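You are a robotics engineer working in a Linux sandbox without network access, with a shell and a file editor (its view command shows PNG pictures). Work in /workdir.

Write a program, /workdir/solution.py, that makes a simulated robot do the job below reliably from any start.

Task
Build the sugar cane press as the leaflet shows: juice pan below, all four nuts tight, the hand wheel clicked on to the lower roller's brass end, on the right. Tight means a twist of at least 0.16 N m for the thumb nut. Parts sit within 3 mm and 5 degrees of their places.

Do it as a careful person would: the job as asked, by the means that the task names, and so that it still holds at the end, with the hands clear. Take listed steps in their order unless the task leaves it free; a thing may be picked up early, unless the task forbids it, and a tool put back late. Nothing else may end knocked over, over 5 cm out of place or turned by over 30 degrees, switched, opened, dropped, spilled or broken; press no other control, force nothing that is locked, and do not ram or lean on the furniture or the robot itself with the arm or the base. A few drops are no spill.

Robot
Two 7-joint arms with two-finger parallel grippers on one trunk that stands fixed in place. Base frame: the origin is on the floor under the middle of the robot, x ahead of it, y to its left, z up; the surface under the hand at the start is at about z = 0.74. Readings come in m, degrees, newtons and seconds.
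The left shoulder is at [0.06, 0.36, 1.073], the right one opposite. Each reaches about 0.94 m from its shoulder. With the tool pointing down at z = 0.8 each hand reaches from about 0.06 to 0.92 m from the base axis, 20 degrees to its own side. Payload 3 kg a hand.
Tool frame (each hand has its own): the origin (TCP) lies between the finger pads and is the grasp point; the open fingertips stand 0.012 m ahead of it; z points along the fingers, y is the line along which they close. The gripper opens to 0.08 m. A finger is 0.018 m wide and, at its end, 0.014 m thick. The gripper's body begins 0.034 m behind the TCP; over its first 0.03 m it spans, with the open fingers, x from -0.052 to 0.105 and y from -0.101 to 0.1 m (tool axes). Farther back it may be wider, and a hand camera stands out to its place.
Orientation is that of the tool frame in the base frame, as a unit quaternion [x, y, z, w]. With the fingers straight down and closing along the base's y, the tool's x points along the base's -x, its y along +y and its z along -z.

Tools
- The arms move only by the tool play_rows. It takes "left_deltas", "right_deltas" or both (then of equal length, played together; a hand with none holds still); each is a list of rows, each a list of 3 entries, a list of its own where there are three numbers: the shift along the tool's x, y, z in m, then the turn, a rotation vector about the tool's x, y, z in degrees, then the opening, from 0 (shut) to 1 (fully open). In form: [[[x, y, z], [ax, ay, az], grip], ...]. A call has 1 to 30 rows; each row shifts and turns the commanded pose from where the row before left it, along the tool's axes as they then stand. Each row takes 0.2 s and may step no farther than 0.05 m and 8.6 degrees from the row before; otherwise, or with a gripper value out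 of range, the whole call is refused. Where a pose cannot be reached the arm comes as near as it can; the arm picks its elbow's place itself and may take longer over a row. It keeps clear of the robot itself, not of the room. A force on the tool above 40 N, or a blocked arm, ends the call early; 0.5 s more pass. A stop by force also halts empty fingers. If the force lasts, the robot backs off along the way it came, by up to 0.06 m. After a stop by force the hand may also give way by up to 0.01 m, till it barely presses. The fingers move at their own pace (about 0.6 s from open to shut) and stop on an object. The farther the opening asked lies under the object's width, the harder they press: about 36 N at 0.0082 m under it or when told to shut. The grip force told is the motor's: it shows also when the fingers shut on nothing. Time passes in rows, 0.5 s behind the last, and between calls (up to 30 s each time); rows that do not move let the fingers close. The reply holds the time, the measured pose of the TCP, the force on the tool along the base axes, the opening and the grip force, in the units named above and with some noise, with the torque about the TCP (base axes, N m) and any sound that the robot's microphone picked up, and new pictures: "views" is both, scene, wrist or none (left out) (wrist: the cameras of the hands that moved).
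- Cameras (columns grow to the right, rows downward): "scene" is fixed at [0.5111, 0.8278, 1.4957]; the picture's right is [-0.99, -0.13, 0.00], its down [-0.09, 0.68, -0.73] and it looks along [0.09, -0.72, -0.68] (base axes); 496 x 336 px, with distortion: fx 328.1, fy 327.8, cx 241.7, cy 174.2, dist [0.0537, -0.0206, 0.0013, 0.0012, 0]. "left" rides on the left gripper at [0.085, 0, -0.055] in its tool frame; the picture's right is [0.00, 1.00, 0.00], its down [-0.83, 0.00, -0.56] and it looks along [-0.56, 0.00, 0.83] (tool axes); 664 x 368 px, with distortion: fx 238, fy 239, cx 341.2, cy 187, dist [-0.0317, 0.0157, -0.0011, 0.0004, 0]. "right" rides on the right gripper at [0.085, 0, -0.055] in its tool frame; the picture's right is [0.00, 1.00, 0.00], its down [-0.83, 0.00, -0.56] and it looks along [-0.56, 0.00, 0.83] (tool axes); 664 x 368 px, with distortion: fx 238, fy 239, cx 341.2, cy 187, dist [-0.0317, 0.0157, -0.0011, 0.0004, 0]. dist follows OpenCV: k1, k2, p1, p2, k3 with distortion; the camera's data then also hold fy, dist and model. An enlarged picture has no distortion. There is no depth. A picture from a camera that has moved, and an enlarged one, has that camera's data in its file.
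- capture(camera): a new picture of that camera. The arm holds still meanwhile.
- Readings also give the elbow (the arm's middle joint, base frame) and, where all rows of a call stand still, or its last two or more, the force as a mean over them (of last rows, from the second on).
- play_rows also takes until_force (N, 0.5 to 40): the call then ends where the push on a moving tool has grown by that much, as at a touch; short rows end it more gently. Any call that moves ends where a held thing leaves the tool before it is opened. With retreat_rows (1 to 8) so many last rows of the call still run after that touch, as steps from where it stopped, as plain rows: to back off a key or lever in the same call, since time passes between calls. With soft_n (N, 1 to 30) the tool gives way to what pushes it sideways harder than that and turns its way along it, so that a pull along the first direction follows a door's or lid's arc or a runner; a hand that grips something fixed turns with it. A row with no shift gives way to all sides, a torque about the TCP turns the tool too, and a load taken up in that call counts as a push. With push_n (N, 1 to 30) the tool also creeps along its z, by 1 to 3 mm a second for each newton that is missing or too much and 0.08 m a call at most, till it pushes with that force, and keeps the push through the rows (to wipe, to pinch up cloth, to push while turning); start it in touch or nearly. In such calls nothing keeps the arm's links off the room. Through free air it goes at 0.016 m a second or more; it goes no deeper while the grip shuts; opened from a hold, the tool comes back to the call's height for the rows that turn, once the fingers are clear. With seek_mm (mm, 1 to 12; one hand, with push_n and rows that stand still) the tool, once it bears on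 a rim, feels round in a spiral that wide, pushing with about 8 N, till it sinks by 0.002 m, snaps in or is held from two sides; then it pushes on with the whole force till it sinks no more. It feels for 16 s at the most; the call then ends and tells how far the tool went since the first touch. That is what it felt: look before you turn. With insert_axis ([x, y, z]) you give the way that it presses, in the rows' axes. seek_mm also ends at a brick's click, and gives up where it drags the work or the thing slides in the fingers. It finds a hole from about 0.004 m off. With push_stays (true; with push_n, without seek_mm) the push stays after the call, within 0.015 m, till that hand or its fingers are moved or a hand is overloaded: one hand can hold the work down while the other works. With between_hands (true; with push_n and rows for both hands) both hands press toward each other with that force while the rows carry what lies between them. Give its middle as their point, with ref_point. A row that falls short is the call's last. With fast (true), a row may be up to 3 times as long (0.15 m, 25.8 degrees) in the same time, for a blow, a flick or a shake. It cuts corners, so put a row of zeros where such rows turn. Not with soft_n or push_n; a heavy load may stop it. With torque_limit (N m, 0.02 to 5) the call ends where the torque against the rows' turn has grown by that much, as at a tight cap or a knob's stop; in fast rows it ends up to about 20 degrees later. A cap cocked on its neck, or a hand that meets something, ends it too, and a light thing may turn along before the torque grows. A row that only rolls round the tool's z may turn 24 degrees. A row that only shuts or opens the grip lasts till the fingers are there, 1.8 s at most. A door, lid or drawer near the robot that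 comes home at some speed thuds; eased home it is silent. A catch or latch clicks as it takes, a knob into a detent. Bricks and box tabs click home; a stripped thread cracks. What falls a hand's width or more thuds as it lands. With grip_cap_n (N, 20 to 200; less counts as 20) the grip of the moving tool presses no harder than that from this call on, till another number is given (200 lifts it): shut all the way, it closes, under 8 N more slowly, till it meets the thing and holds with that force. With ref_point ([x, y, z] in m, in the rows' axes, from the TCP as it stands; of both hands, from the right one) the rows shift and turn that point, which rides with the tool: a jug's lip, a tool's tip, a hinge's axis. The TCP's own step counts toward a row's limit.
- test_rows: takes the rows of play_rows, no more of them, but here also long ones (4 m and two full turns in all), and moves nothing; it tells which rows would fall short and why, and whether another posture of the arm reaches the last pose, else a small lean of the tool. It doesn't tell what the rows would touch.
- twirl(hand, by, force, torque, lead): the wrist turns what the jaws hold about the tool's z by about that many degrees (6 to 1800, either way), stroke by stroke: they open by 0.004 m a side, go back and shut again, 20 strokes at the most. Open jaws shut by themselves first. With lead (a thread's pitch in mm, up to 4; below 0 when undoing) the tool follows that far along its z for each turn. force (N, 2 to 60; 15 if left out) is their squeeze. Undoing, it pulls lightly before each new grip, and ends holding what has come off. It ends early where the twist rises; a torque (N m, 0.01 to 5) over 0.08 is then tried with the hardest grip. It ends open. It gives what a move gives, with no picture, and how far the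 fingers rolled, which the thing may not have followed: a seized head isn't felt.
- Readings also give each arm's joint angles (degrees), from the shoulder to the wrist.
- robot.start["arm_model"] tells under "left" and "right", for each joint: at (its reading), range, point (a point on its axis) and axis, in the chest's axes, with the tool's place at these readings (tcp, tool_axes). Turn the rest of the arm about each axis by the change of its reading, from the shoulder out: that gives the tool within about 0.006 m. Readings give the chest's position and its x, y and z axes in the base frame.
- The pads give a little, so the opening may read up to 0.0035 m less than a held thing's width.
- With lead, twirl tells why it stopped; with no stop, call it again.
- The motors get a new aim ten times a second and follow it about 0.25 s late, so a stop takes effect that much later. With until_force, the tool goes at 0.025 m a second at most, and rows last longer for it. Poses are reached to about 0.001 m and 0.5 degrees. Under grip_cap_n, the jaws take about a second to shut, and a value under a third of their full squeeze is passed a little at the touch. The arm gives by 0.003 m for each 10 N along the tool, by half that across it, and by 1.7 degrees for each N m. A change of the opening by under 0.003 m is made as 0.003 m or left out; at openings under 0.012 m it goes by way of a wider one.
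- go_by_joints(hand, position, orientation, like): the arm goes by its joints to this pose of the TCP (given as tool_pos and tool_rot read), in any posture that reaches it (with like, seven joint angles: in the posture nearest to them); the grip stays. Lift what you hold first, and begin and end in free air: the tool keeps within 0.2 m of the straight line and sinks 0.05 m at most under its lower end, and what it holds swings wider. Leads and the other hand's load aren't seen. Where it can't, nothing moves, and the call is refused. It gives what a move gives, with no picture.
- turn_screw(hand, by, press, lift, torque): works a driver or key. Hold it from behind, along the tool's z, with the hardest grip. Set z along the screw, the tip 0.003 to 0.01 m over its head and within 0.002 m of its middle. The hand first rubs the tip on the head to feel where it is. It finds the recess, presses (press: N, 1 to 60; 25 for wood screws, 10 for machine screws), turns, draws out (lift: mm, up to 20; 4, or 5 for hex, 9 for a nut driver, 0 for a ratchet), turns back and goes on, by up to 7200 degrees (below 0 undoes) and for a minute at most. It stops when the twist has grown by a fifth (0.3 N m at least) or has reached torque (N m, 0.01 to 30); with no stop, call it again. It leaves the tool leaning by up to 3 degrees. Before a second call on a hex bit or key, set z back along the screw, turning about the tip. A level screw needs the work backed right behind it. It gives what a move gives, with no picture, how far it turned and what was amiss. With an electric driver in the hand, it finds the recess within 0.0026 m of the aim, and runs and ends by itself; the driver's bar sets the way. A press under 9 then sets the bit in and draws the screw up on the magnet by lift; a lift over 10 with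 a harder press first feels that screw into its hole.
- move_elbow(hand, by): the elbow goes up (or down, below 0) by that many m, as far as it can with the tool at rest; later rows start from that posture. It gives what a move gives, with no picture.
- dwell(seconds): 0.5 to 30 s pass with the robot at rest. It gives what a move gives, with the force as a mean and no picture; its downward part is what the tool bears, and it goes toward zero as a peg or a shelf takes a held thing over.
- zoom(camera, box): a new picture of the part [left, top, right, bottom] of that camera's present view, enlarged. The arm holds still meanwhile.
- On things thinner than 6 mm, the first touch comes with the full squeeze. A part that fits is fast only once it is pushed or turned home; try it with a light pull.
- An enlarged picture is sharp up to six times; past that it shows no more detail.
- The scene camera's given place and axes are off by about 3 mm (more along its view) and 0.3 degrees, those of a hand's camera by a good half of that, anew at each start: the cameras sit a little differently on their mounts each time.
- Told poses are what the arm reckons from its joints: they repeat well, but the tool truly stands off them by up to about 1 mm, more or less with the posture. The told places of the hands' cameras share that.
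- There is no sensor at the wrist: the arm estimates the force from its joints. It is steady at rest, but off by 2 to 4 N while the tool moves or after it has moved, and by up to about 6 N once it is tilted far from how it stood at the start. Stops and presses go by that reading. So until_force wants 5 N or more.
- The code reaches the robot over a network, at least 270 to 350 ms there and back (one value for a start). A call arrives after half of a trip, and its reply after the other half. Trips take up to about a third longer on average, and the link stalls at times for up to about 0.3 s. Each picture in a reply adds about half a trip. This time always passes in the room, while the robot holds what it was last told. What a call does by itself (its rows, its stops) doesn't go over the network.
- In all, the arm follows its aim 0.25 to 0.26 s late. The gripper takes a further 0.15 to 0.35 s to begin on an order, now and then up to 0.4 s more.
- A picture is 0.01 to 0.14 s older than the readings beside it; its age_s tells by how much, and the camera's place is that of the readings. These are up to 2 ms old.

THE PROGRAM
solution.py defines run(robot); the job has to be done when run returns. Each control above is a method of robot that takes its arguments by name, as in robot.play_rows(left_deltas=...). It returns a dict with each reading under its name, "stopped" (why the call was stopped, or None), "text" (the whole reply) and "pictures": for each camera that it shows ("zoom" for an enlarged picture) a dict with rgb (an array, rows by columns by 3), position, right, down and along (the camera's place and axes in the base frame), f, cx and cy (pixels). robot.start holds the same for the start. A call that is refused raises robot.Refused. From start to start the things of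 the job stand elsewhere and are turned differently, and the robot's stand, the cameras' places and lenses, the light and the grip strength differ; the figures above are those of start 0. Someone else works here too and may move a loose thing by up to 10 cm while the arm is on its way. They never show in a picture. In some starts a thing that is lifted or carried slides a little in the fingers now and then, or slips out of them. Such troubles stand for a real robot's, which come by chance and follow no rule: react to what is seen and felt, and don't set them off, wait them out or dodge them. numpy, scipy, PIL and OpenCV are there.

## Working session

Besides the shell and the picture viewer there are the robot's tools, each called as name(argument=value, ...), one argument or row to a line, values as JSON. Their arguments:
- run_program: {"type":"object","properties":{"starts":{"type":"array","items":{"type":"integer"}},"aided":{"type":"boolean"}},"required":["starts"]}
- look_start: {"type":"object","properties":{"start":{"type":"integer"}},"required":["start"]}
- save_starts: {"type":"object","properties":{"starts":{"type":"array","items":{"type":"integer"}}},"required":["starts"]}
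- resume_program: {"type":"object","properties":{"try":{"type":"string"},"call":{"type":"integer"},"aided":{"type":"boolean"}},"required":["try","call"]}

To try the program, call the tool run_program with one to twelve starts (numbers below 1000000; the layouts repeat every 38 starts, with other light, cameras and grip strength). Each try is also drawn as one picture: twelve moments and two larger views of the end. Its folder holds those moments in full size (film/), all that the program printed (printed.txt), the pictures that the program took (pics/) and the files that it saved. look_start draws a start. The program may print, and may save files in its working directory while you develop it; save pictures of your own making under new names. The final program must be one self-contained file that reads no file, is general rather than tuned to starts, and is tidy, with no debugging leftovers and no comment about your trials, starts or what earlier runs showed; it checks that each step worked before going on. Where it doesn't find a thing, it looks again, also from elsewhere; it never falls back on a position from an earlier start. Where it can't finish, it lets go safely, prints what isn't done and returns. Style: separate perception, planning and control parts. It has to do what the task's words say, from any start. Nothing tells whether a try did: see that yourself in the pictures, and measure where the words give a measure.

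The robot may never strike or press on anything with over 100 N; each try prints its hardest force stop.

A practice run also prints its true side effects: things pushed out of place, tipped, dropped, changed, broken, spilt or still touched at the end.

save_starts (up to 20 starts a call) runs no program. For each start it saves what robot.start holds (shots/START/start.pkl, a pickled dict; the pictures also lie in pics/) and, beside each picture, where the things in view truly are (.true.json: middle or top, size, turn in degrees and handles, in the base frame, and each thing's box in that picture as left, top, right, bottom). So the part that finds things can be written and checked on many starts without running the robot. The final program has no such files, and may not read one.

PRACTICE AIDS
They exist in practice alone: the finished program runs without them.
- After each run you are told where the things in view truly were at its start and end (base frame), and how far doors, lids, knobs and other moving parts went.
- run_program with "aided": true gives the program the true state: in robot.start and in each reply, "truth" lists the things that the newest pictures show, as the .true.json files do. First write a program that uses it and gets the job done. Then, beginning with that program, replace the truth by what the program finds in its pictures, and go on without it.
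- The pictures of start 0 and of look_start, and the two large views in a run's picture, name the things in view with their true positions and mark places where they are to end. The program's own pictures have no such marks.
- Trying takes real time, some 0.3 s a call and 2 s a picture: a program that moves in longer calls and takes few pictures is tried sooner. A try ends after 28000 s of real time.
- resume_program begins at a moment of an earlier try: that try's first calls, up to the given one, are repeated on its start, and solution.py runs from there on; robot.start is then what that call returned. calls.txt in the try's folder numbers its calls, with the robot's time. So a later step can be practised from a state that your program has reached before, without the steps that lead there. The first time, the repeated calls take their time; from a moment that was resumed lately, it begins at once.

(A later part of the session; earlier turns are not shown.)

```bash
cd /workdir && cat src/c_perception.py
```

```text
# ============================================================================
# Perception
# ============================================================================

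# Colours as (log red/green, log blue/green), reckoned from that of the table.
PALETTE = {"wood": (0.0, 0.0), "grey": (-0.21, 0.38), "green": (-0.72, 0.07), "blue": (-0.58, 0.81),
           "red": (0.72, 0.27), "brass": (0.06, -0.50), "clay": (0.33, 0.03)}


def tones(rgb):
    """Two colour ratios and the brightness of each pixel, all as logarithms."""
    level = np.log(cv2.GaussianBlur(rgb.astype(np.float32), (0, 0), 0.8) + 4)
    return np.dstack([level[..., 0] - level[..., 1], level[..., 2] - level[..., 1], level[..., 1]])


def table_tone(rgb):
    """The tone of the wooden table in a wide picture; it serves as the white balance."""
    tone = tones(rgb).reshape(-1, 3)
    warmth = tone[:, 0] - tone[:, 1]
    low, high = np.percentile(warmth, [60, 90])
    return np.median(tone[(warmth >= low) & (warmth <= high)], axis=0)


def ramp(values, low, high):
    return np.clip((values - low) / (high - low), 0, 1)


def fill(mask, pixels):
    corners = cv2.convexHull(np.clip(pixels, -2e4, 2e4).astype(np.float32))
    cv2.fillConvexPoly(mask, np.round(corners * 16).astype(np.int32), 1, shift=4)
    return mask


def opened(mask, size):
    """The mask without what is thinner than that."""
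    return cv2.morphologyEx(np.uint8(mask), cv2.MORPH_OPEN, np.ones((size, size), np.uint8)) > 0


def grown(mask, pixels):
    size = 2 * int(round(pixels)) + 1
    return cv2.dilate(mask, cv2.getStructuringElement(cv2.MORPH_ELLIPSE, (size, size)))


class View:
    """One undistorted picture of a hand's camera, with what hides parts of it."""

    def __init__(self, picture, correction, wood, opening):
        self.focal = picture["f"]
        self.centre = np.array([picture["cx"], picture["cy"]])
        self.told = shift(*picture["position"])
        axes = np.column_stack([picture["right"], picture["down"], picture["along"]])
        self.told[:3, :3] = Rotation.from_matrix(axes).as_matrix()
        self.pose = self.told @ correction
        self.tool = self.told @ inverse(CAMERA)
        self.tone = tones(picture["rgb"]) - np.float32(wood)
        self.shape = self.tone.shape[:2]
        self.shades = self._shades()
        self.hidden = np.zeros(self.shape, np.uint8)
        for limits in finger_boxes(opening):
            self.hide(carry(self.tool, box(*limits)), 0.001)

    def _shades(self):
        """For each colour, how surely every pixel has it."""
        red, blue, light = (self.tone[..., channel] for channel in range(3))
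        near = {name: np.exp(-np.minimum(((red - a) ** 2 + (blue - b) ** 2) / 0.05, 60))
                for name, (a, b) in PALETTE.items()}
        total = sum(near.values())
        shades = {name: value / total for name, value in near.items()}
        table = shades["wood"]
        for size in (501, 121):   # brightness counts from that of the table nearby; dark parts can have its hue too
            self.light = light - cv2.blur(table * light, (size, size)) / (cv2.blur(table, (size, size)) + 0.02)
            table = shades["wood"] * ramp(self.light, -0.8, -0.5)
        plain = shades["grey"] + shades["wood"]
        shades["white"] = np.maximum(shades["grey"] * ramp(self.light, -0.35, -0.1),
                                     plain * ramp(self.light, 0.35, 0.55))
        shades["black"] = np.maximum(shades["grey"] * ramp(-self.light, -0.05, 0.15),
                                     plain * ramp(-self.light, 0.6, 0.9))
        glare = ramp(self.light, 0.3, 0.5) * ramp(-blue, -0.3, -0.2)
        shades["brass"] = np.maximum(shades["brass"], glare)
        shades["hole"] = -1.5 * light
        return shades

    def colour(self, shade):
        return np.where(self.hidden, np.float32(UNSEEN), self.shades[shade])

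    def project(self, points, pose=None):
        """Pixels and depths of points given in the base frame."""
        local = carry(inverse(self.pose if pose is None else pose), np.atleast_2d(points))
        depth = np.maximum(local[:, 2], 0.005)
        return local[:, :2] / depth[:, None] * self.focal + self.centre, depth

    def on_level(self, pixels, height):
        """Where the rays through these pixels meet a level plane."""
        flat = (np.atleast_2d(pixels) - self.centre) / self.focal
        rays = np.column_stack([flat, np.ones(len(flat))]) @ self.pose[:3, :3].T
        reach = (height - self.pose[2, 3]) / np.minimum(rays[:, 2], -0.05)
        return self.pose[:3, 3] + rays * reach[:, None]

    def scale(self, point):
        """Pixels per metre at a point."""
        return self.focal / self.project(point)[1][0]

    def hide(self, corners, margin):
        pixels, depth = self.project(corners)
        if depth.min() > 0.01:
            self.hidden |= grown(fill(np.zeros(self.shape, np.uint8), pixels), margin * self.focal / depth.mean() + 1)

    def shows(self, pixels):
        column, row = np.round(np.clip(pixels, -1e4, 1e4)).astype(int).T
        seen = (column > 2) & (column < self.shape[1] - 3) & (row > 2) & (row < self.shape[0] - 3)
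        seen[seen] = self.hidden[row[seen], column[seen]] == 0
        return seen

    def read(self, image, pixels):
        grid = np.float32(pixels).reshape(len(pixels), -1, 2)
        values = cv2.remap(image, grid[..., 0], grid[..., 1], cv2.INTER_LINEAR, borderMode=cv2.BORDER_REPLICATE)
        return values.reshape(np.shape(pixels)[:-1])

    def share(self, shade, points):
        """The mean sureness of a colour over those of the points that are in sight."""
        pixels = self.project(points)[0]
        pixels = pixels[self.shows(pixels)]
        return float(self.read(self.shades[shade], pixels).mean()) if len(pixels) else 0.0


# ---- Fitting a known shape to the edges in pictures -------------------------

@dataclass
class Edges:
    """Points on a shape's outline, and where a picture shows an edge beside each."""
    points: np.ndarray    # in the shape's own axes
    pixels: np.ndarray
    normals: np.ndarray
    metres: np.ndarray    # the size of a pixel there
    miss: np.ndarray      # pixels from the outline to the edge; infinite where none is seen
    shades: np.ndarray


@dataclass
class Fit:
    pose: np.ndarray
    correction: np.ndarray
    agreement: dict       # per colour: the share of the outline that lies on an edge

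    @property
    def score(self):
        return float(np.mean(list(self.agreement.values()))) if self.agreement else 0.0


def facing(solids, pose, camera):
    """The solids without those holes that are turned away from the camera."""
    eye = carry(inverse(pose), camera[:3, 3])
    return [(corners, shade) for corners, shade in solids
            if shade != "hole" or angle_between(Z * corners[0, 2], eye - corners[0]) < 70]


def trace(view, camera, solids, pose, reach):
    """Searches the picture across the outline of the solids, up to reach metres each way."""
    solids = facing(solids, pose, camera)
    projected = [view.project(carry(pose, corners), camera) for corners, _ in solids]
    cover = {}
    for (_, shade), (pixels, _) in zip(solids, projected):
        fill(cover.setdefault(shade, np.zeros(view.shape, np.uint8)), pixels)
    pieces = []
    for (corners, shade), (pixels, depth) in zip(solids, projected):
        first = cv2.convexHull(pixels.astype(np.float32), returnPoints=False)[:, 0]
        second = np.roll(first, -1)
        sides = pixels[second] - pixels[first]
        lengths = np.linalg.norm(sides, axis=1) + 1e-9
        starts = np.concatenate([[0], np.cumsum(lengths)])
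        stations = np.arange(1, starts[-1], np.clip(starts[-1] / 60, 1.5, 5))
        side = np.searchsorted(starts, stations, side="right") - 1
        part = (stations - starts[side]) / lengths[side]
        spots = pixels[first[side]] + sides[side] * part[:, None]
        normals = np.column_stack([sides[side, 1], -sides[side, 0]]) / lengths[side, None]
        outside = spots + 2.5 * normals
        keep = view.shows(outside) & view.shows(spots - 2.5 * normals)
        column, row = np.round(outside[keep]).astype(int).T
        keep[keep] = cover[shade][row, column] == 0
        if not keep.any():
            continue
        a, b, part, spots, normals = first[side[keep]], second[side[keep]], part[keep], spots[keep], normals[keep]
        part = part * depth[a] / (part * depth[a] + (1 - part) * depth[b])
        metres = depth.mean() / view.focal
        miss = nearest_edge(view, shade, spots, normals, np.clip(reach / metres, 2.5, 60))
        pieces.append((corners[a] + (corners[b] - corners[a]) * part[:, None],
                       spots + normals * np.where(np.isfinite(miss), miss, 0)[:, None], normals,
                       np.full(len(spots), metres), miss, np.full(len(spots), shade, "U8")))
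    return Edges(*map(np.concatenate, zip(*pieces))) if pieces else None


def nearest_edge(view, shade, spots, normals, reach):
    """How far along each normal the colour falls off most steeply."""
    steps = np.arange(-np.ceil(reach) - 2, np.ceil(reach) + 2.1, 0.5)
    profile = view.read(view.shades[shade], spots[:, None] + normals[:, None] * steps[None, :, None])
    fall, steps = profile[:, :-6] - profile[:, 6:], steps[3:-3]
    best = np.argmax(np.minimum(fall, 0.6 + 0.2 * fall) * np.exp(-0.5 * (steps / reach) ** 2), axis=1)
    peak = fall[np.arange(len(best)), best]
    weight = np.clip(fall - 0.5 * peak[:, None], 0, None) * (np.abs(steps - steps[best, None]) < 3)
    middle = (weight * steps).sum(axis=1) / (weight.sum(axis=1) + 1e-9)
    return np.where(peak > 0.15, middle, np.inf)


def fit(views, solids, pose, freedom, reaches, axes=np.eye(3), camera_freedom=None):
    """Moves a shape till its outline lies on the edges in the views.

    freedom holds how far it may plausibly shift along and turn about the axes;
    with camera_freedom, the camera's seat on its mount is fitted as well.
    """
    spread = np.concatenate([freedom, np.zeros(6) if camera_freedom is None else camera_freedom])
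    free = np.flatnonzero(spread)

    def unpack(values):
        change = np.zeros(12)
        change[free] = values * spread[free]
        result = placed(turn(axes @ change[3:6]) @ pose, pose[:3, 3] + axes @ change[:3])
        return result, shift(*change[6:9]) @ turn(change[9:])

    def traces(values, reach):
        guess, correction = unpack(values)
        found = [(view, trace(view, view.pose @ correction, solids, guess, reach)) for view in views]
        return [(view, edges) for view, edges in found if edges is not None]

    def misses(values, found, reach):
        guess, correction = unpack(values)
        errors = []
        for view, edges in found:
            pixels = view.project(carry(guess, edges.points), view.pose @ correction)[0]
            error = ((pixels - edges.pixels) * edges.normals).sum(axis=1)
            errors.append((error / np.maximum(reach / 3 / edges.metres, 0.5))[np.isfinite(edges.miss)])
        error = np.concatenate(errors)
        return np.concatenate([0.5 * np.sign(error) * np.sqrt(np.log1p(error ** 2)), values])

    values = np.zeros(len(free))
    for reach in reaches:
        found = traces(values, reach)
        if found:
            values = least_squares(misses, values, args=(found, reach), max_nfev=8).x
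    found = [edges for _, edges in traces(values, 0.001)]
    agreement = {}
    if found:
        close = np.concatenate([np.abs(edges.miss) < np.maximum(1.3, 0.0006 / edges.metres) for edges in found])
        shades = np.concatenate([edges.shades for edges in found])
        agreement = {str(shade): float(close[shades == shade].mean()) for shade in np.unique(shades)}
    return Fit(*unpack(values), agreement)


# ---- Searching a picture for parts -------------------------------------------

UNSEEN = 0.3   # how surely a hidden pixel is taken to have any colour
LEAST_OVERLAP = {"green": 0.4, "grey": 0.5, "white": 0.5, "blue": 0.5, "black": 0.5, "brass": 0.4, "red": 0.35}


def silhouette(view, kind, pose, corner=(0, 0), shape=None, shades=None):
    mask = np.zeros(shape or view.shape, np.uint8)
    for corners, shade in kind.solids:
        if shade in (shades or (kind.shade,)):
            fill(mask, view.project(carry(pose, corners))[0] - corner)
    return mask


def stencil(mask, margin):
    """Weights that sum to one on a silhouette and to minus one on a band round it."""
    band = grown(mask, margin) - mask
    return np.float32(mask / max(mask.sum(), 1) - band / max(band.sum(), 1))


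def seeds(view, kind, shade):
    """Places in the picture where enough of the kind's colour lies together."""
    middle = view.on_level(view.centre, TABLE)[0]
    size = max(kind.size * view.scale(middle), 3.0)
    dense = cv2.blur(shade, (int(size) | 1, int(size) | 1))
    if kind is WHEEL:
        dense = cv2.blur(shade, (int(7 * size) | 1, int(7 * size) | 1)) * 5
    extent = kind.length * view.scale(middle)
    places = []
    while len(places) < 14:
        _, peak, _, pixel = cv2.minMaxLoc(dense)
        if peak < 0.45:
            break
        places.append(np.array(pixel, float))
        cv2.circle(dense, pixel, int(max(0.5 * extent, size)), 0, -1)
    return places


def match(view, kind, seed, rest):
    """The best overlap with its colour of the kind's silhouette in a rest near a seed, and that pose."""
    extent, level = kind.length, TABLE + rest[2, 3]
    place = view.on_level(seed, level)[0]
    scale = min(view.scale(place), 300 / extent)
    half, slack = int((0.75 * extent + 0.01) * scale) + 3, int(0.55 * extent * scale) + 2
    move = np.float32([[1, 0, half + slack - seed[0]], [0, 1, half + slack - seed[1]]])
    patch = cv2.warpAffine(view.colour(kind.shade), move, (2 * (half + slack) + 1,) * 2, borderValue=UNSEEN)
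    options = []
    for heading in range(0, 180, 10):
        pose = placed(turn(Z, heading) @ rest, place)
        mask = silhouette(view, kind, pose, seed - half, (2 * half + 1,) * 2)
        _, score, _, spot = cv2.minMaxLoc(cv2.matchTemplate(patch, stencil(mask, max(0.006 * scale, 2)), cv2.TM_CCORR))
        options.append((score, placed(pose, view.on_level(seed + spot - slack, level)[0])))
    return max(options, key=lambda option: option[0])


def overlap(view, kind, pose):
    """How well the kind's silhouette at a pose covers its colour and no more, from -1 to 1."""
    margin = np.clip(0.005 * view.scale(pose[:3, 3]), 2, 15)
    return float((stencil(silhouette(view, kind, pose), margin) * view.colour(kind.shade)).sum())


def in_sight(view, kind, pose):
    return view.shows(view.project(carry(pose, kind.balls[::3, :3]))[0]).mean()


def holes(view, kind, pose):
    """For each hole in sight: how much darker it is than the face round it, and how light that face is."""
    found = []
    for corners, shade in facing(kind.solids, pose, view.pose):
        middle = corners.mean(axis=0)
        inner, outer = (view.project(carry(pose, middle + (corners - middle) * size))[0] for size in (0.4, 1.6))
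        if shade == "hole" and view.shows(inner).all():
            face = np.median(view.read(view.light, outer))
            found.append((face - np.mean(view.read(view.light, inner)), face))
    return np.reshape(found, (-1, 2))


def notch_match(view, kind, pose):
    """From -1 to 1: whether a bearing's drilled face has a dark band across it just if it should have a notch."""
    level = next((corners[0, 2] for corners, shade in facing(kind.solids, pose, view.pose) if shade == "hole"), 0)
    strip = view.project(carry(pose, [(x, y, level) for x in np.linspace(-0.0105, 0.0105, 8)
                                      for y in (-0.004, 0, 0.004)]))[0]
    if not level or not view.shows(strip).all():
        return 0.0
    light = view.read(view.light, strip).reshape(-1, 3).mean(axis=1)
    band = np.max(np.linspace(light[0], light[-1], len(light)) - light)
    return np.clip((band - 0.11) / 0.1, -1, 1) * (1 if np.sign(level) in kind.notches else -1)


def brass_share(view, kind, pose):
    corners = next(corners for corners, shade in kind.solids if shade == "brass")
    middle = corners.mean(axis=0)
    return view.share("brass", carry(pose, middle + 0.5 * (corners - middle)))


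def fit_on_table(views, kind, pose):
    """Fits a part that keeps its rest. A wheel in its holder may lean and roll a little."""
    stands = kind is WHEEL and abs(pose[2, 1]) < 0.5
    spins = kind is not NUT or abs(pose[2, 2]) < 0.9
    axes = turn(Z, bearing_of(pose[:3, 1]))[:3, :3]
    return fit(views, kind.solids, pose, (0.02, 0.02, 0, 2 * stands, 2 * stands, 15 * spins),
               (0.008, 0.004, 0.0015), axes)


def fit_in_hand(view, kind, pose):
    """The pose of a held part, which may have slid and swung between the pads; the given one if no outline shows."""
    freedom = (0.003, 0.0003, 0.003, 0, 2, 0) if kind is NUT else (0.003, 0.0005, 0.003, 0.5, 4, 0.2)
    pivot, results = placed(view.tool, (view.tool if kind in BEARINGS else pose)[:3, 3]), [(0.3, pose)]
    for angle in (0, -12, 12, -25, 25, -40, 40):
        start = pivot @ turn(Y, angle) @ inverse(pivot) @ pose
        result = fit([view], kind.solids, start, freedom, (0.006, 0.003, 0.0015, 0.001), view.tool[:3, :3])
        results.append((result.agreement.get(kind.shade, 0) - abs(angle) / 200, result.pose))
        if results[-1][0] > 0.55:
            break
    return max(results, key=lambda result: result[0])[1]


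def fit_pan(view, seat, frame):
    """The pose of the pan on the plate, measured from the frame in the same picture; each hides some of the other."""
    fingers = view.hidden.copy()
    for corners, _ in FRAME.solids:
        if corners[:, 2].max() > PAN_HEIGHT:
            view.hide(carry(frame, corners), 0.002)
    pan = fit([view], PAN.solids, seat, (0.008, 0.003, 0, 0, 0, 3), (0.012, 0.006, 0.003, 0.0015, 0.001)).pose
    view.hidden = fingers
    view.hide(carry(pan, PAN.balls[:, :3]), 0.003)
    seen = fit([view], FRAME.solids, frame, (0.003, 0.003, 0, 0, 0, 1), (0.004, 0.002, 0.001)).pose
    return frame @ inverse(seen) @ pan


def confirm(view, kind, pose):
    """Fits a part near a pose on the table and checks its telling marks; gives a Thing or None."""
    pose = fit_on_table([view], kind, pose).pose
    sureness, marks = overlap(view, kind, pose), holes(view, kind, pose)
    if sureness < LEAST_OVERLAP[kind.shade]:
        return None
    if len(marks):
        contrast, face = marks[:, 0].min(), marks[:, 1].mean()
        if contrast < 0.15 or (abs(pose[2, 2]) > 0.9 and kind is (BOTTOM if face < 0.1 else CLAMP)):
            return None
    elif kind in (*BEARINGS, NUT):
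        sureness /= 2
    steepness = (view.pose[2, 3] - pose[2, 3]) / distance(pose, view.pose)
    return Thing(kind, pose, sureness * in_sight(view, kind, pose) ** 4 * steepness)


def identify(view, kind, pose):
    """Tells from the brass on a rough find which roller it is and which way round a part lies."""
    if kind in ROLLERS or kind is WHEEL:
        marked = WHEEL if kind is WHEEL else DRIVE_ROLLER
        pose = fit_on_table([view], WHEEL if kind is WHEEL else PLAIN_ROLLER, pose).pose
        ends = pose, placed(turn(Z, 180) @ pose, pose[:3, 3])
        pose = max(ends, key=lambda option: brass_share(view, marked, option))
        if brass_share(view, marked, pose) > 0.3:
            kind = marked
        elif kind is WHEEL:
            pose = max(ends, key=lambda option: option[:3, 1] @ (view.pose - option)[:3, 3])
        elif view.shows(view.project(carry(pose, [(0, side * 0.095, 0) for side in SIDES]))[0]).all():
            kind = PLAIN_ROLLER
        else:
            return None
    return confirm(view, kind, pose)


def is_present(view, kind, pose, most_frame=1.0):
    """Whether a part's colour fills what is in sight of its outline, with at most that share of the frame's green."""
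    mask = silhouette(view, kind, pose) > view.hidden
    return not mask.any() or (view.shades[kind.shade][mask].mean() > 0.45
                              and view.shades["green"][mask].mean() <= most_frame)


def is_gone(view, thing):
    """Whether the view shows bare table where the thing was."""
    if in_sight(view, thing.kind, thing.pose) < 0.9:
        return False
    mask = silhouette(view, thing.kind, thing.pose) > 0
    return view.shades["wood"][mask].mean() > 0.75 and view.shades[thing.kind.shade][mask].mean() < 0.2


def table_mask(view):
    rows, columns = np.nonzero(opened(view.shades["wood"] > 0.6, 9))
    if len(rows) < 100:
        return np.ones(view.shape, np.uint8)
    return grown(fill(np.zeros(view.shape, np.uint8), np.column_stack([columns, rows])), 6)


def rough_finds(view, kind, ground, rests):
    """Poses, the likeliest first, at which the picture may show a part of this kind on that ground."""
    options = [max((match(view, kind, seed, rest) for rest in rests), key=lambda option: option[0])
               for seed in seeds(view, kind, view.colour(kind.shade) * ground)]
    return [pose for score, pose in sorted(options, key=lambda option: -option[0])
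            if score > 0.8 * LEAST_OVERLAP[kind.shade]]


def search(view, kinds):
    """All parts of these kinds that the view shows in their usual rests."""
    finds = []
    ground = table_mask(view) * (1 - view.hidden)
    for kind in kinds:
        if kind is PLAIN_ROLLER and DRIVE_ROLLER in kinds:
            continue
        for pose in rough_finds(view, kind, ground, kind.rests[:1]):
            pixel = view.project(pose[:3, 3])[0]
            thing = view.shows(pixel)[0] and ground[int(pixel[0, 1]), int(pixel[0, 0])] and identify(view, kind, pose)
            if thing:
                finds.append(thing)
                covered = silhouette(view, thing.kind, thing.pose, shades=(kind.shade, "brass"))
                ground = ground * (1 - grown(covered, 4 if kind is WHEEL else 2))
    return finds


def evidence(view, kind, pose):
    """How much of a picture a pose explains: its colour under the silhouette, its holes, its notch and its brass."""
    area = (silhouette(view, kind, pose) * (2 * view.colour(kind.shade) - 1)).sum() / view.scale(pose[:3, 3]) ** 2
    marks = np.clip(holes(view, kind, pose)[:, 0], -0.2, 0.4).sum()
    if kind in (DRIVE_ROLLER, WHEEL):
        marks += brass_share(view, kind, pose)
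    if kind in BEARINGS:
        marks += 0.4 * notch_match(view, kind, pose)
    return area / (kind.size * kind.length) + 0.5 * marks


def recognise(views, kind, guess, trust, level):
    """Finds from close views how a part lies near a guess: in one of its rests, or leaning. Gives a Thing or None.

    trust is how much more evidence it takes to prefer another way of lying to the guessed one;
    level is the height over the table of what it lies on.
    """
    options, first, point = [(fit_on_table(views, kind, guess), -trust)], views[0], guess[:3, 3]
    leans = resting(kind.solids, *(turn(X, angle) for angle in (30, -30, 55, -55))) if kind is WHEEL else []
    for index, rest in enumerate(kind.rests + leans):
        pose = match(first, kind, first.project(point)[0][0], moved(rest, Z * level))[1]
        for end in (0, 180):
            start = placed(turn(Z, end) @ pose, pose[:3, 3])
            if index < len(kind.rests):
                options.append((fit_on_table(views, kind, start), 0))
            if len(views) > 1:
                leaning = fit(views, kind.solids, start, (0.02,) * 3 + (15,) * 3, (0.016, 0.008, 0.004, 0.0015))
                options.append((leaning, 0.3))
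    pose = max(options, key=lambda option: np.mean([evidence(view, kind, option[0].pose) for view in views])
               + option[0].score - option[1])[0].pose
    things = [thing for thing in (identify(view, kind, pose) for view in views) if thing and thing.sureness > 0.1]
    return max(things, key=lambda thing: thing.sureness, default=None)


def leaflet_foot(view, axes):
    """Points on the line where the leaflet stands on the table, in axes at the frame that are turned about as it is."""
    paper = (view.shades["grey"] > 0.6) & (view.light > -0.1) & (view.hidden == 0)
    count, labels = cv2.connectedComponents(np.uint8(opened(paper, int(0.008 * view.scale(axes[:3, 3])) | 1)))
    best = np.zeros((0, 3))
    for label in range(1, count):
        rows, columns = np.nonzero(labels == label)
        points = carry(inverse(axes), view.on_level(np.column_stack([columns, rows]), TABLE))
        near = points[:, 0].min()
        foot = points[points[:, 0] < near + 0.045]
        if 0.12 < near < 0.32 and len(rows) > len(best) and np.ptp(foot[:, 1]) > 0.17 and abs(foot[:, 1].mean()) < 0.3:
            best = foot
    return best


def locate_leaflet(views, frame):
    """The leaflet's pose, or None where no view shows it."""
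    options = []
    for heading in (0, -12, 12):
        axes = frame @ turn(Z, heading)
        feet = np.vstack([leaflet_foot(view, axes) for view in views])
        if len(feet):
            near, (left, right) = np.percentile(feet[:, 0], 15), np.percentile(feet[:, 1], [99.8, 0.2])
            options += [fit(views, LEAFLET.solids, axes @ shift(near, middle), (0.03, 0.05, 0, 0, 0, 5),
                            (0.03, 0.015, 0.006, 0.003))
                        for middle in (left - LEAFLET_WIDTH / 2, right + LEAFLET_WIDTH / 2)]
    return max(options, key=lambda option: option.score).pose if options else None


# ---- The table itself ----------------------------------------------------------

GROUND_STEP = 0.015


def read_ground(views, frame, known):
    """Points of the table top, and balls round whatever stands on it besides the known groups of balls.

    A dark line from front to back is the gap between two tables; it does not count as table top.
    """
    xs, ys = np.arange(-0.40, 0.30, GROUND_STEP), np.arange(-0.80, 0.80, GROUND_STEP)
    points = frame[:3, 3] * (1, 1, 0) + np.array([(x, y, TABLE) for x in xs for y in ys])
    seen, bare, sound = np.zeros((3, len(points)), bool)
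    for view in views:
        pixels = view.project(points)[0]
        wood = view.shades["wood"] > 0.5
        patch = np.ones((int(1.5 * GROUND_STEP * view.scale(frame[:3, 3])) | 1,) * 2, np.uint8)
        covered = np.zeros(view.shape, np.uint8)
        for balls in known:
            fill(covered, view.project(balls[:, :3])[0])
        shown = view.shows(pixels)
        bare |= shown & (view.read(np.uint8(wood), pixels) > 0)
        sound |= shown & (view.read(cv2.erode(np.uint8(wood & (view.light > -0.45)), patch), pixels) > 0)
        seen |= shown & (view.read(grown(covered, 5), pixels) == 0)
    seen, bare, sound = (grid.reshape(len(xs), len(ys)) for grid in (seen, bare, sound))
    past_edge = np.maximum.accumulate(bare, axis=0)
    top = past_edge & np.maximum.accumulate(bare[::-1], axis=0)[::-1]
    top &= (top & seen & sound).sum(axis=0) >= 0.3 * (past_edge & seen).sum(axis=0)
    top, strange = opened(top, 5), opened(seen & ~bare & past_edge, 3)
    layers = [np.column_stack([points[strange.ravel()] + Z * height, np.full(strange.sum(), 0.012)])
              for height in (0.02, 0.05, 0.08)]
    return points[(top & ~strange).ravel()], np.vstack(layers)
```

```bash
cd /workdir && cat src/b_parts.py; cat /tmp/t21.py; cat /tmp/t13.py
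```

```text
# ============================================================================
# The press and its parts
#
# Axes of the frame and of every seated part: x away from the robot, y to the
# left along the rollers, z up. The frame's origin lies on the table.
# ============================================================================

TABLE = 0.74
PLATE_TOP = 0.012
PEDESTAL_TOP = 0.070
STUD_TOP = 0.187
STUD_X, STUD_Y, STUD_RADIUS = 0.030, 0.062, 0.004
BOTTOM_HEIGHT, SPACER_HEIGHT, CLAMP_HEIGHT = 0.022, 0.050, 0.032
LOWER_AXIS = PEDESTAL_TOP + BOTTOM_HEIGHT
UPPER_AXIS = LOWER_AXIS + SPACER_HEIGHT
CLAMP_TOP = UPPER_AXIS + CLAMP_HEIGHT
NUT_HEIGHT, NUT_RADIUS = 0.017, 0.0136
NUT_PITCH = 1.25   # millimetres
ROLLER_RADIUS, SHOULDER, BRASS_END = 0.022, 0.082, 0.102
RIM, RIM_TUBE, HUB_RADIUS, HUB_FACE, CAP_FACE = 0.0523, 0.0062, 0.0123, 0.014, 0.0157
PAN_X, PAN_Y, PAN_HEIGHT = 0.075, 0.049, 0.030
LEAFLET_WIDTH, LEAFLET_DEPTH, LEAFLET_HEIGHT = 0.42, 0.155, 0.265
SIDES = (-1, 1)


@dataclass(eq=False)
class Kind:
    """A sort of part: what a camera sees of it, and the room that it takes."""
    name: str
    count: int
    shade: str            # the colour by which it is searched for
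    solids: list          # (corners of a convex piece, its colour)
    balls: np.ndarray     # rows of x, y, z, radius that cover its surface
    rests: list           # poses in which it can lie on the table, the usual one first
    size: float           # its narrow side as seen from above
    notches: tuple = ()   # a bearing's notched faces: -1 below, 1 above

    @property
    def corners(self):
        return np.vstack([corners for corners, _ in self.solids])

    @property
    def length(self):
        return np.ptp(self.corners, axis=0).max()


@dataclass(eq=False)
class Thing:
    kind: Kind
    pose: np.ndarray
    sureness: float = 1.0
    seated: bool = False

    @property
    def position(self):
        return self.pose[:3, 3]

    def balls(self):
        return carry_balls(self.pose, self.kind.balls)


def carry_balls(pose, balls):
    return np.column_stack([carry(pose, balls[:, :3]), balls[:, 3]])


def rod(start, end, radius, gap=0.004):
    count = int(np.linalg.norm(np.subtract(end, start)) / gap) + 2
    return np.column_stack([np.linspace(start, end, count), np.full(count, radius)])


def shell(x, y, z, gap=0.005):
    """Balls of no size over the faces of a box."""
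    ticks = [np.linspace(low, high, int(abs(high - low) / gap) + 2) for low, high in (x, y, z)]
    grid = np.array(list(itertools.product(*ticks)))
    outer = np.isin(grid[:, 0], x) | np.isin(grid[:, 1], y) | np.isin(grid[:, 2], z)
    return np.column_stack([grid[outer], np.zeros(outer.sum())])


def resting(solids, *turns):
    """The poses in which a shape, turned in these ways, just touches the table."""
    corners = np.vstack([corners for corners, _ in solids])
    return [moved(pose, -Z * carry(pose, corners)[:, 2].min()) for pose in turns]


UPRIGHT, UPSIDE_DOWN, ON_SIDE, ON_END = np.eye(4), turn(X, 180), turn(X, 90), turn(Y, 90)


def stud_tip(x, y):
    profile = [(STUD_TOP - 0.0138, 0.0041), (STUD_TOP - 0.0015, 0.0041), (STUD_TOP - 0.0005, 0.0033)]
    return lathe(Z, profile, (x, y, 0), 16)


def make_frame():
    """Its edges are rounded, so the green solids are a little smaller than the room that it takes."""
    solids = [(box((-0.0872, 0.0872), (-0.0842, 0.0842), (0, 0.0107)), "green")]
    balls = [shell((-0.088, 0.088), (-0.085, 0.085), (0, PLATE_TOP), gap=0.012)]
    for side in SIDES:
        lug = (-0.0112, 0.0112), (side * 0.0842, side * 0.1061), (0, 0.005)
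        solids += [(box((-0.0442, 0.0442), (side * 0.054, side * 0.072), (0.0107, 0.066)), "green"),
                   (box(*lug), "green")]
        balls += [shell((-0.045, 0.045), (side * 0.052, side * 0.072), (PLATE_TOP, PEDESTAL_TOP)), shell(*lug)]
        for end in SIDES:
            x, y = end * STUD_X, side * STUD_Y
            solids.append((stud_tip(x, y), "grey"))
            balls.append(rod((x, y, PEDESTAL_TOP), (x, y, STUD_TOP - 0.003), STUD_RADIUS))
    return Kind("frame", 1, "green", solids, np.vstack(balls), [UPRIGHT], 0.17)


def make_bearing(name, height, shade, notches):
    top, bleed = height / 2, 0 if shade == "white" else 0.00025   # light eats into the outline of a dark part
    across, waist = (bleed - 0.01, 0.01 - bleed), [face * (top - 0.007 * (face in notches)) for face in SIDES]
    solids = [(box((end * 0.009, end * (0.042 - bleed)), across, (-top, top)), shade) for end in SIDES]
    solids.append((box((-0.009, 0.009), across, waist), shade))
    solids += [(lathe(Z, [(face * top, 0.00475 - bleed / 2)], (end * STUD_X, 0, 0), 24), "hole")
               for end in SIDES for face in SIDES]
    turns = [UPRIGHT, ON_SIDE, ON_END] + [UPSIDE_DOWN] * (len(notches) == 1)
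    balls = shell((-0.042, 0.042), (-0.01, 0.01), (-top, top))
    return Kind(name, 2, shade, solids, balls, resting(solids, *turns), 0.02, notches)


def make_roller(name, driven):
    """Polished flanks mirror the table, so the grey part is slimmer than the roller."""
    right = SHOULDER if driven else 0.076
    solids = [(lathe(Y, [(-0.0495, 0.0185), (0.0495, 0.0185)], sides=16), "grey"),
              (lathe(Y, [(-right, 0.0065), (0.076, 0.0065)], sides=16), "grey")]
    balls = [rod((0, -0.072, 0), (0, 0.072, 0), 0.008)]
    for angle in range(0, 360, 20):
        balls.append(carry_balls(turn(Y, angle), rod((0, -0.05, ROLLER_RADIUS), (0, 0.05, ROLLER_RADIUS), 0, 0.007)))
    if driven:
        profile = [(-SHOULDER, 0.0055), (0.002 - BRASS_END, 0.0055), (-BRASS_END, 0.004)]
        solids.append((lathe(Y, profile, sides=16), "brass"))
        balls.append(rod((0, -0.076, 0), (0, 0.005 - BRASS_END, 0), 0.007))
    rests = [shift(z=0.030), shift(z=ROLLER_RADIUS)]
    return Kind(name, 1, "grey", solids, np.vstack(balls), rests, 0.037)


def make_nut():
    top = NUT_HEIGHT / 2
    solids = [(lathe(Z, [(0.005 - top, 0.0131), (top, 0.0131)]), "brass"),
              (lathe(Z, [(-top, 0.0081), (0.005 - top, 0.0081)], sides=16), "brass"),
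              *((lathe(Z, [(face * top, 0.0042)], sides=24), "hole") for face in SIDES)]
    rim = lathe(Z, [(-0.003, 0.014), (top, 0.014), (top, 0.007), (-top, 0.009)], sides=16)
    rests = resting(solids, UPRIGHT, UPSIDE_DOWN, ON_END, turn(Y, 45))
    return Kind("thumb nut", 4, "brass", solids, np.column_stack([rim, np.zeros(len(rim))]), rests, 0.027)


def make_wheel():
    section = lathe(X, [(0, RIM_TUBE)], (0, 0, RIM), 12)
    solids = [(np.vstack([carry(turn(Y, angle), section), carry(turn(Y, angle + 12), section)]), "red")
              for angle in range(0, 360, 12)]
    spoke = lathe(Z, [(HUB_RADIUS, 0.004), (RIM, 0.004)], sides=8)
    solids += [(carry(turn(Y, angle), spoke), "red") for angle in range(0, 360, 60)]
    solids.append((lathe(Y, [(-0.011, HUB_RADIUS), (HUB_FACE, HUB_RADIUS)], sides=24), "red"))
    solids.append((lathe(Y, [(-0.011, 0.008), (-CAP_FACE, 0.008)], sides=24), "brass"))
    rim, web = lathe(Y, [(0, RIM)], sides=72), lathe(Y, [(0, 0.025), (0, 0.038)], sides=24)
    balls = np.vstack([np.column_stack([rim, np.full(len(rim), RIM_TUBE + 0.0007)]),
                       np.column_stack([web, np.full(len(web), 0.004)]),
                       rod((0, -0.004, 0), (0, 0.002, 0), 0.0135)])
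    return Kind("hand wheel", 1, "red", solids, balls,
                [shift(z=0.0645), *resting(solids, turn(X, -90), ON_SIDE)], 0.013)


def make_pan():
    top = PAN_HEIGHT / 2
    mouth = np.vstack([lathe(Z, [(top, 0.01)], (end * (PAN_X - 0.01), side * (PAN_Y - 0.01), 0), 16)
                       for end in SIDES for side in SIDES])
    balls = shell((-PAN_X, PAN_X), (-PAN_Y, PAN_Y), (-top, top))
    rim = (np.abs(balls[:, 0]) == PAN_X) | (np.abs(balls[:, 1]) == PAN_Y)
    return Kind("juice pan", 1, "grey", [(mouth, "grey")], balls[rim | (balls[:, 2] == -top)], [shift(z=top)], 0.098)


def make_leaflet():
    half = LEAFLET_WIDTH / 2
    corners = np.array([(x, y, z) for x, z in ((0, 0), (LEAFLET_DEPTH, LEAFLET_HEIGHT)) for y in (-half, half)])
    lines = [rod((0, y, 0), (LEAFLET_DEPTH, y, LEAFLET_HEIGHT), 0.004, 0.015) for y in np.linspace(-half, half, 29)]
    stand = [rod((0.19, y, 0), (0.19, y, 0.2), 0.01, 0.02) for y in (-half, half)]
    return Kind("leaflet", 1, "grey", [(corners, "grey")], np.vstack(lines + stand), [UPRIGHT], 0.2)


FRAME = make_frame()
LEAFLET = make_leaflet()
PAN = make_pan()
BOTTOM = make_bearing("bottom bearing", BOTTOM_HEIGHT, "white", (1,))
SPACER = make_bearing("spacer bearing", SPACER_HEIGHT, "blue", (-1, 1))
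CLAMP = make_bearing("clamp bearing", CLAMP_HEIGHT, "black", (-1,))
DRIVE_ROLLER = make_roller("drive roller", True)
PLAIN_ROLLER = make_roller("plain roller", False)
NUT = make_nut()
WHEEL = make_wheel()
BEARINGS = (BOTTOM, SPACER, CLAMP)
ROLLERS = (DRIVE_ROLLER, PLAIN_ROLLER)
LOOSE_KINDS = (PAN, WHEEL, *ROLLERS, *BEARINGS, NUT)

# What a part stands in at the start, in the part's own axes.
STANDS = {WHEEL: np.vstack([shell((-0.05, 0.05), (-0.033, 0.037), (-0.065, -0.058), gap=0.008),
                            shell((-0.05, 0.05), (-0.017, 0.021), (-0.058, -0.031), gap=0.008)]),
          **dict.fromkeys(ROLLERS, np.vstack([shell((-0.03, 0.03), (-0.06, 0.06), (-0.030, -0.022), gap=0.008),
                                              shell((-0.025, 0.025), (-0.046, 0.046), (-0.022, -0.014), gap=0.008)]))}

# The hand, in tool axes: the camera's mount, and boxes and rods round what can touch.
CAMERA = shift(0.085, 0, -0.055) @ turn(Y, -34.29) @ turn(Z, 90)
FLANGE = 0.207
HAND_BOXES = [
    ((-0.021, 0.021), (-0.103, 0.103), (-0.060, -0.034)),
    ((-0.029, 0.029), (-0.103, 0.103), (-0.150, -0.060)),
    ((-0.047, 0.047), (-0.047, 0.047), (-0.150, -0.100)),
    ((0.0, 0.092), (-0.030, 0.030), (-0.150, -0.108)),
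    ((-0.053, -0.025), (-0.045, 0.045), (-0.086, -0.044)),
]
HAND_RODS = [
    ((0.093, -0.002, -0.067), (0.093, 0.002, -0.067), 0.019),
    ((0.084, 0, -0.073), (0.030, 0, -0.094), 0.0065),
    ((0, 0, -0.160), (0, 0, -0.240), 0.052),
]


def finger_boxes(opening):
    steps = (0.0095, 0.0145, (-0.010, 0.012)), (0.011, 0.021, (-0.017, -0.010)), (0.012, 0.027, (-0.034, -0.017))
    return [((-wide, wide), tuple(sorted((side * opening / 2, side * (opening / 2 + thick)))), along)
            for side in SIDES for wide, thick, along in steps]
import sys; sys.path.insert(0,'/workdir/dev')
exec(open('/workdir/dev/lib.py').read()); exec(open('/workdir/dev/hooks.py').read())
import glob
f=sorted(glob.glob('/workdir/runs/040_start306/state_2[5-9]*trouble.pkl'))[0]
job=revive(open(f,'rb').read()); arm=job.hands.both['right'].arm; sc=job.scene
for J in ([25.8, 72.2, -12.9, 48.3, 14.3, 30.9, 0.4],[23.9, 72.1, -9.5, 48.2, 9.3, 30.2, 2.4],[28.2, 66.6, -15.7, 57.8, 4.1, 28.9, 22.3]):
    p=arm.posture(np.array(J))
    print('tool',p.tool[:3,3],lean_and_heading(p.tool),'elbow',p.points[3],'wrist',p.points[4],'flange',carry(p.tool,(0,0,-FLANGE)),'cam',(p.tool@CAMERA)[:3,3])
    for name,b in [('frame',carry_balls(sc.frame,FRAME.balls)),('leaf',carry_balls(sc.leaflet,LEAFLET.balls))]+[(t.kind.name,t.balls()) for t in sc.things if t.kind in (WHEEL,DRIVE_ROLLER)]:
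        r=Room(b,9); print('   ',name,round(r.hand_gap(p.tool,0.078),3),round(r.wrist_gap(p),3))
print()
tips=carry(sc.frame,[(x,-STUD_Y,STUD_TOP) for x in (-STUD_X,STUD_X)])
for J in ([25.8, 72.2, -12.9, 48.3, 14.3, 30.9, 0.4],[23.9, 72.1, -9.5, 48.2, 9.3, 30.2, 2.4],[28.2, 66.6, -15.7, 57.8, 4.1, 28.9, 22.3]):
    p=arm.posture(np.array(J)); a6=p.axes[5]; a5=p.axes[4]; a5=a5*np.sign(a5@(p.points[4]-p.points[3]))
    print('axis6',a6,'tips (third, axis6, forearm)',(tips-p.points[4])@np.column_stack([np.cross(a6,a5),a6,a5]))
for s in ('left','right'):
    h=job.hands.both[s]; p=h.arm.posture(np.array([0,10,0,100,0,60,0.])); print(s,p.axes[5])
import sys; sys.path.insert(0,'/workdir/dev')
from rp import *
from t_plan2 import tag,apply
from vw import getview, numbers as vnumbers
from st import load
import lib
def whole(sc,P,name):
    line=name+' '; t0=time.time(); side='right'
    for k,H in HANDLING.items():
        for seat in H.seats:
            P.forget(); l=''
            for i in range(14):
                m=P.next_move(k,seat,side)
                if not m or getattr(m,'to_seat',0): break
                l+=tag(m); apply(m); sc.holder_turned|=isinstance(m,Drag) and m.thing.kind is WHEEL
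                if isinstance(m,Transfer): P.visited.append(m.put.part)
            line+=l
            if not getattr(m,'to_seat',0): t=sc.loose(k)[0]; line+=f'{k.name[:3].upper()}:---- '
            else: t=m.thing; side=m.take.side; line+=f'{k.name[:2]}{side[0]}{m.cost:.0f} ' if l or m.cost>5.5 else '.'
            t.pose=sc.frame@seat; t.seated=True
    print(line,round(time.time()-t0),flush=True)
if __name__=='__main__':
  for run in sys.argv[1:]:
    f=glob.glob(f'/workdir/runs/{run}/state_*_survey.pkl')[0]; n=int(os.path.basename(f).split('_')[1]); job=load(f[len('/workdir/runs/'):]); sc=job.scene
    vs=[v for v in (getview(run,k) for k in [k for k in vnumbers(run) if k<=n][1:]) if v.focal<260]
    sc.leaflet=locate_leaflet(vs,sc.frame); sc.ground,sc.strangers=read_ground(vs,sc.frame,sc.outlines())
    if sc.missing(): print(run,'missing',[k.name for k in sc.missing()]); continue
    whole(sc,job.planner,run)
```

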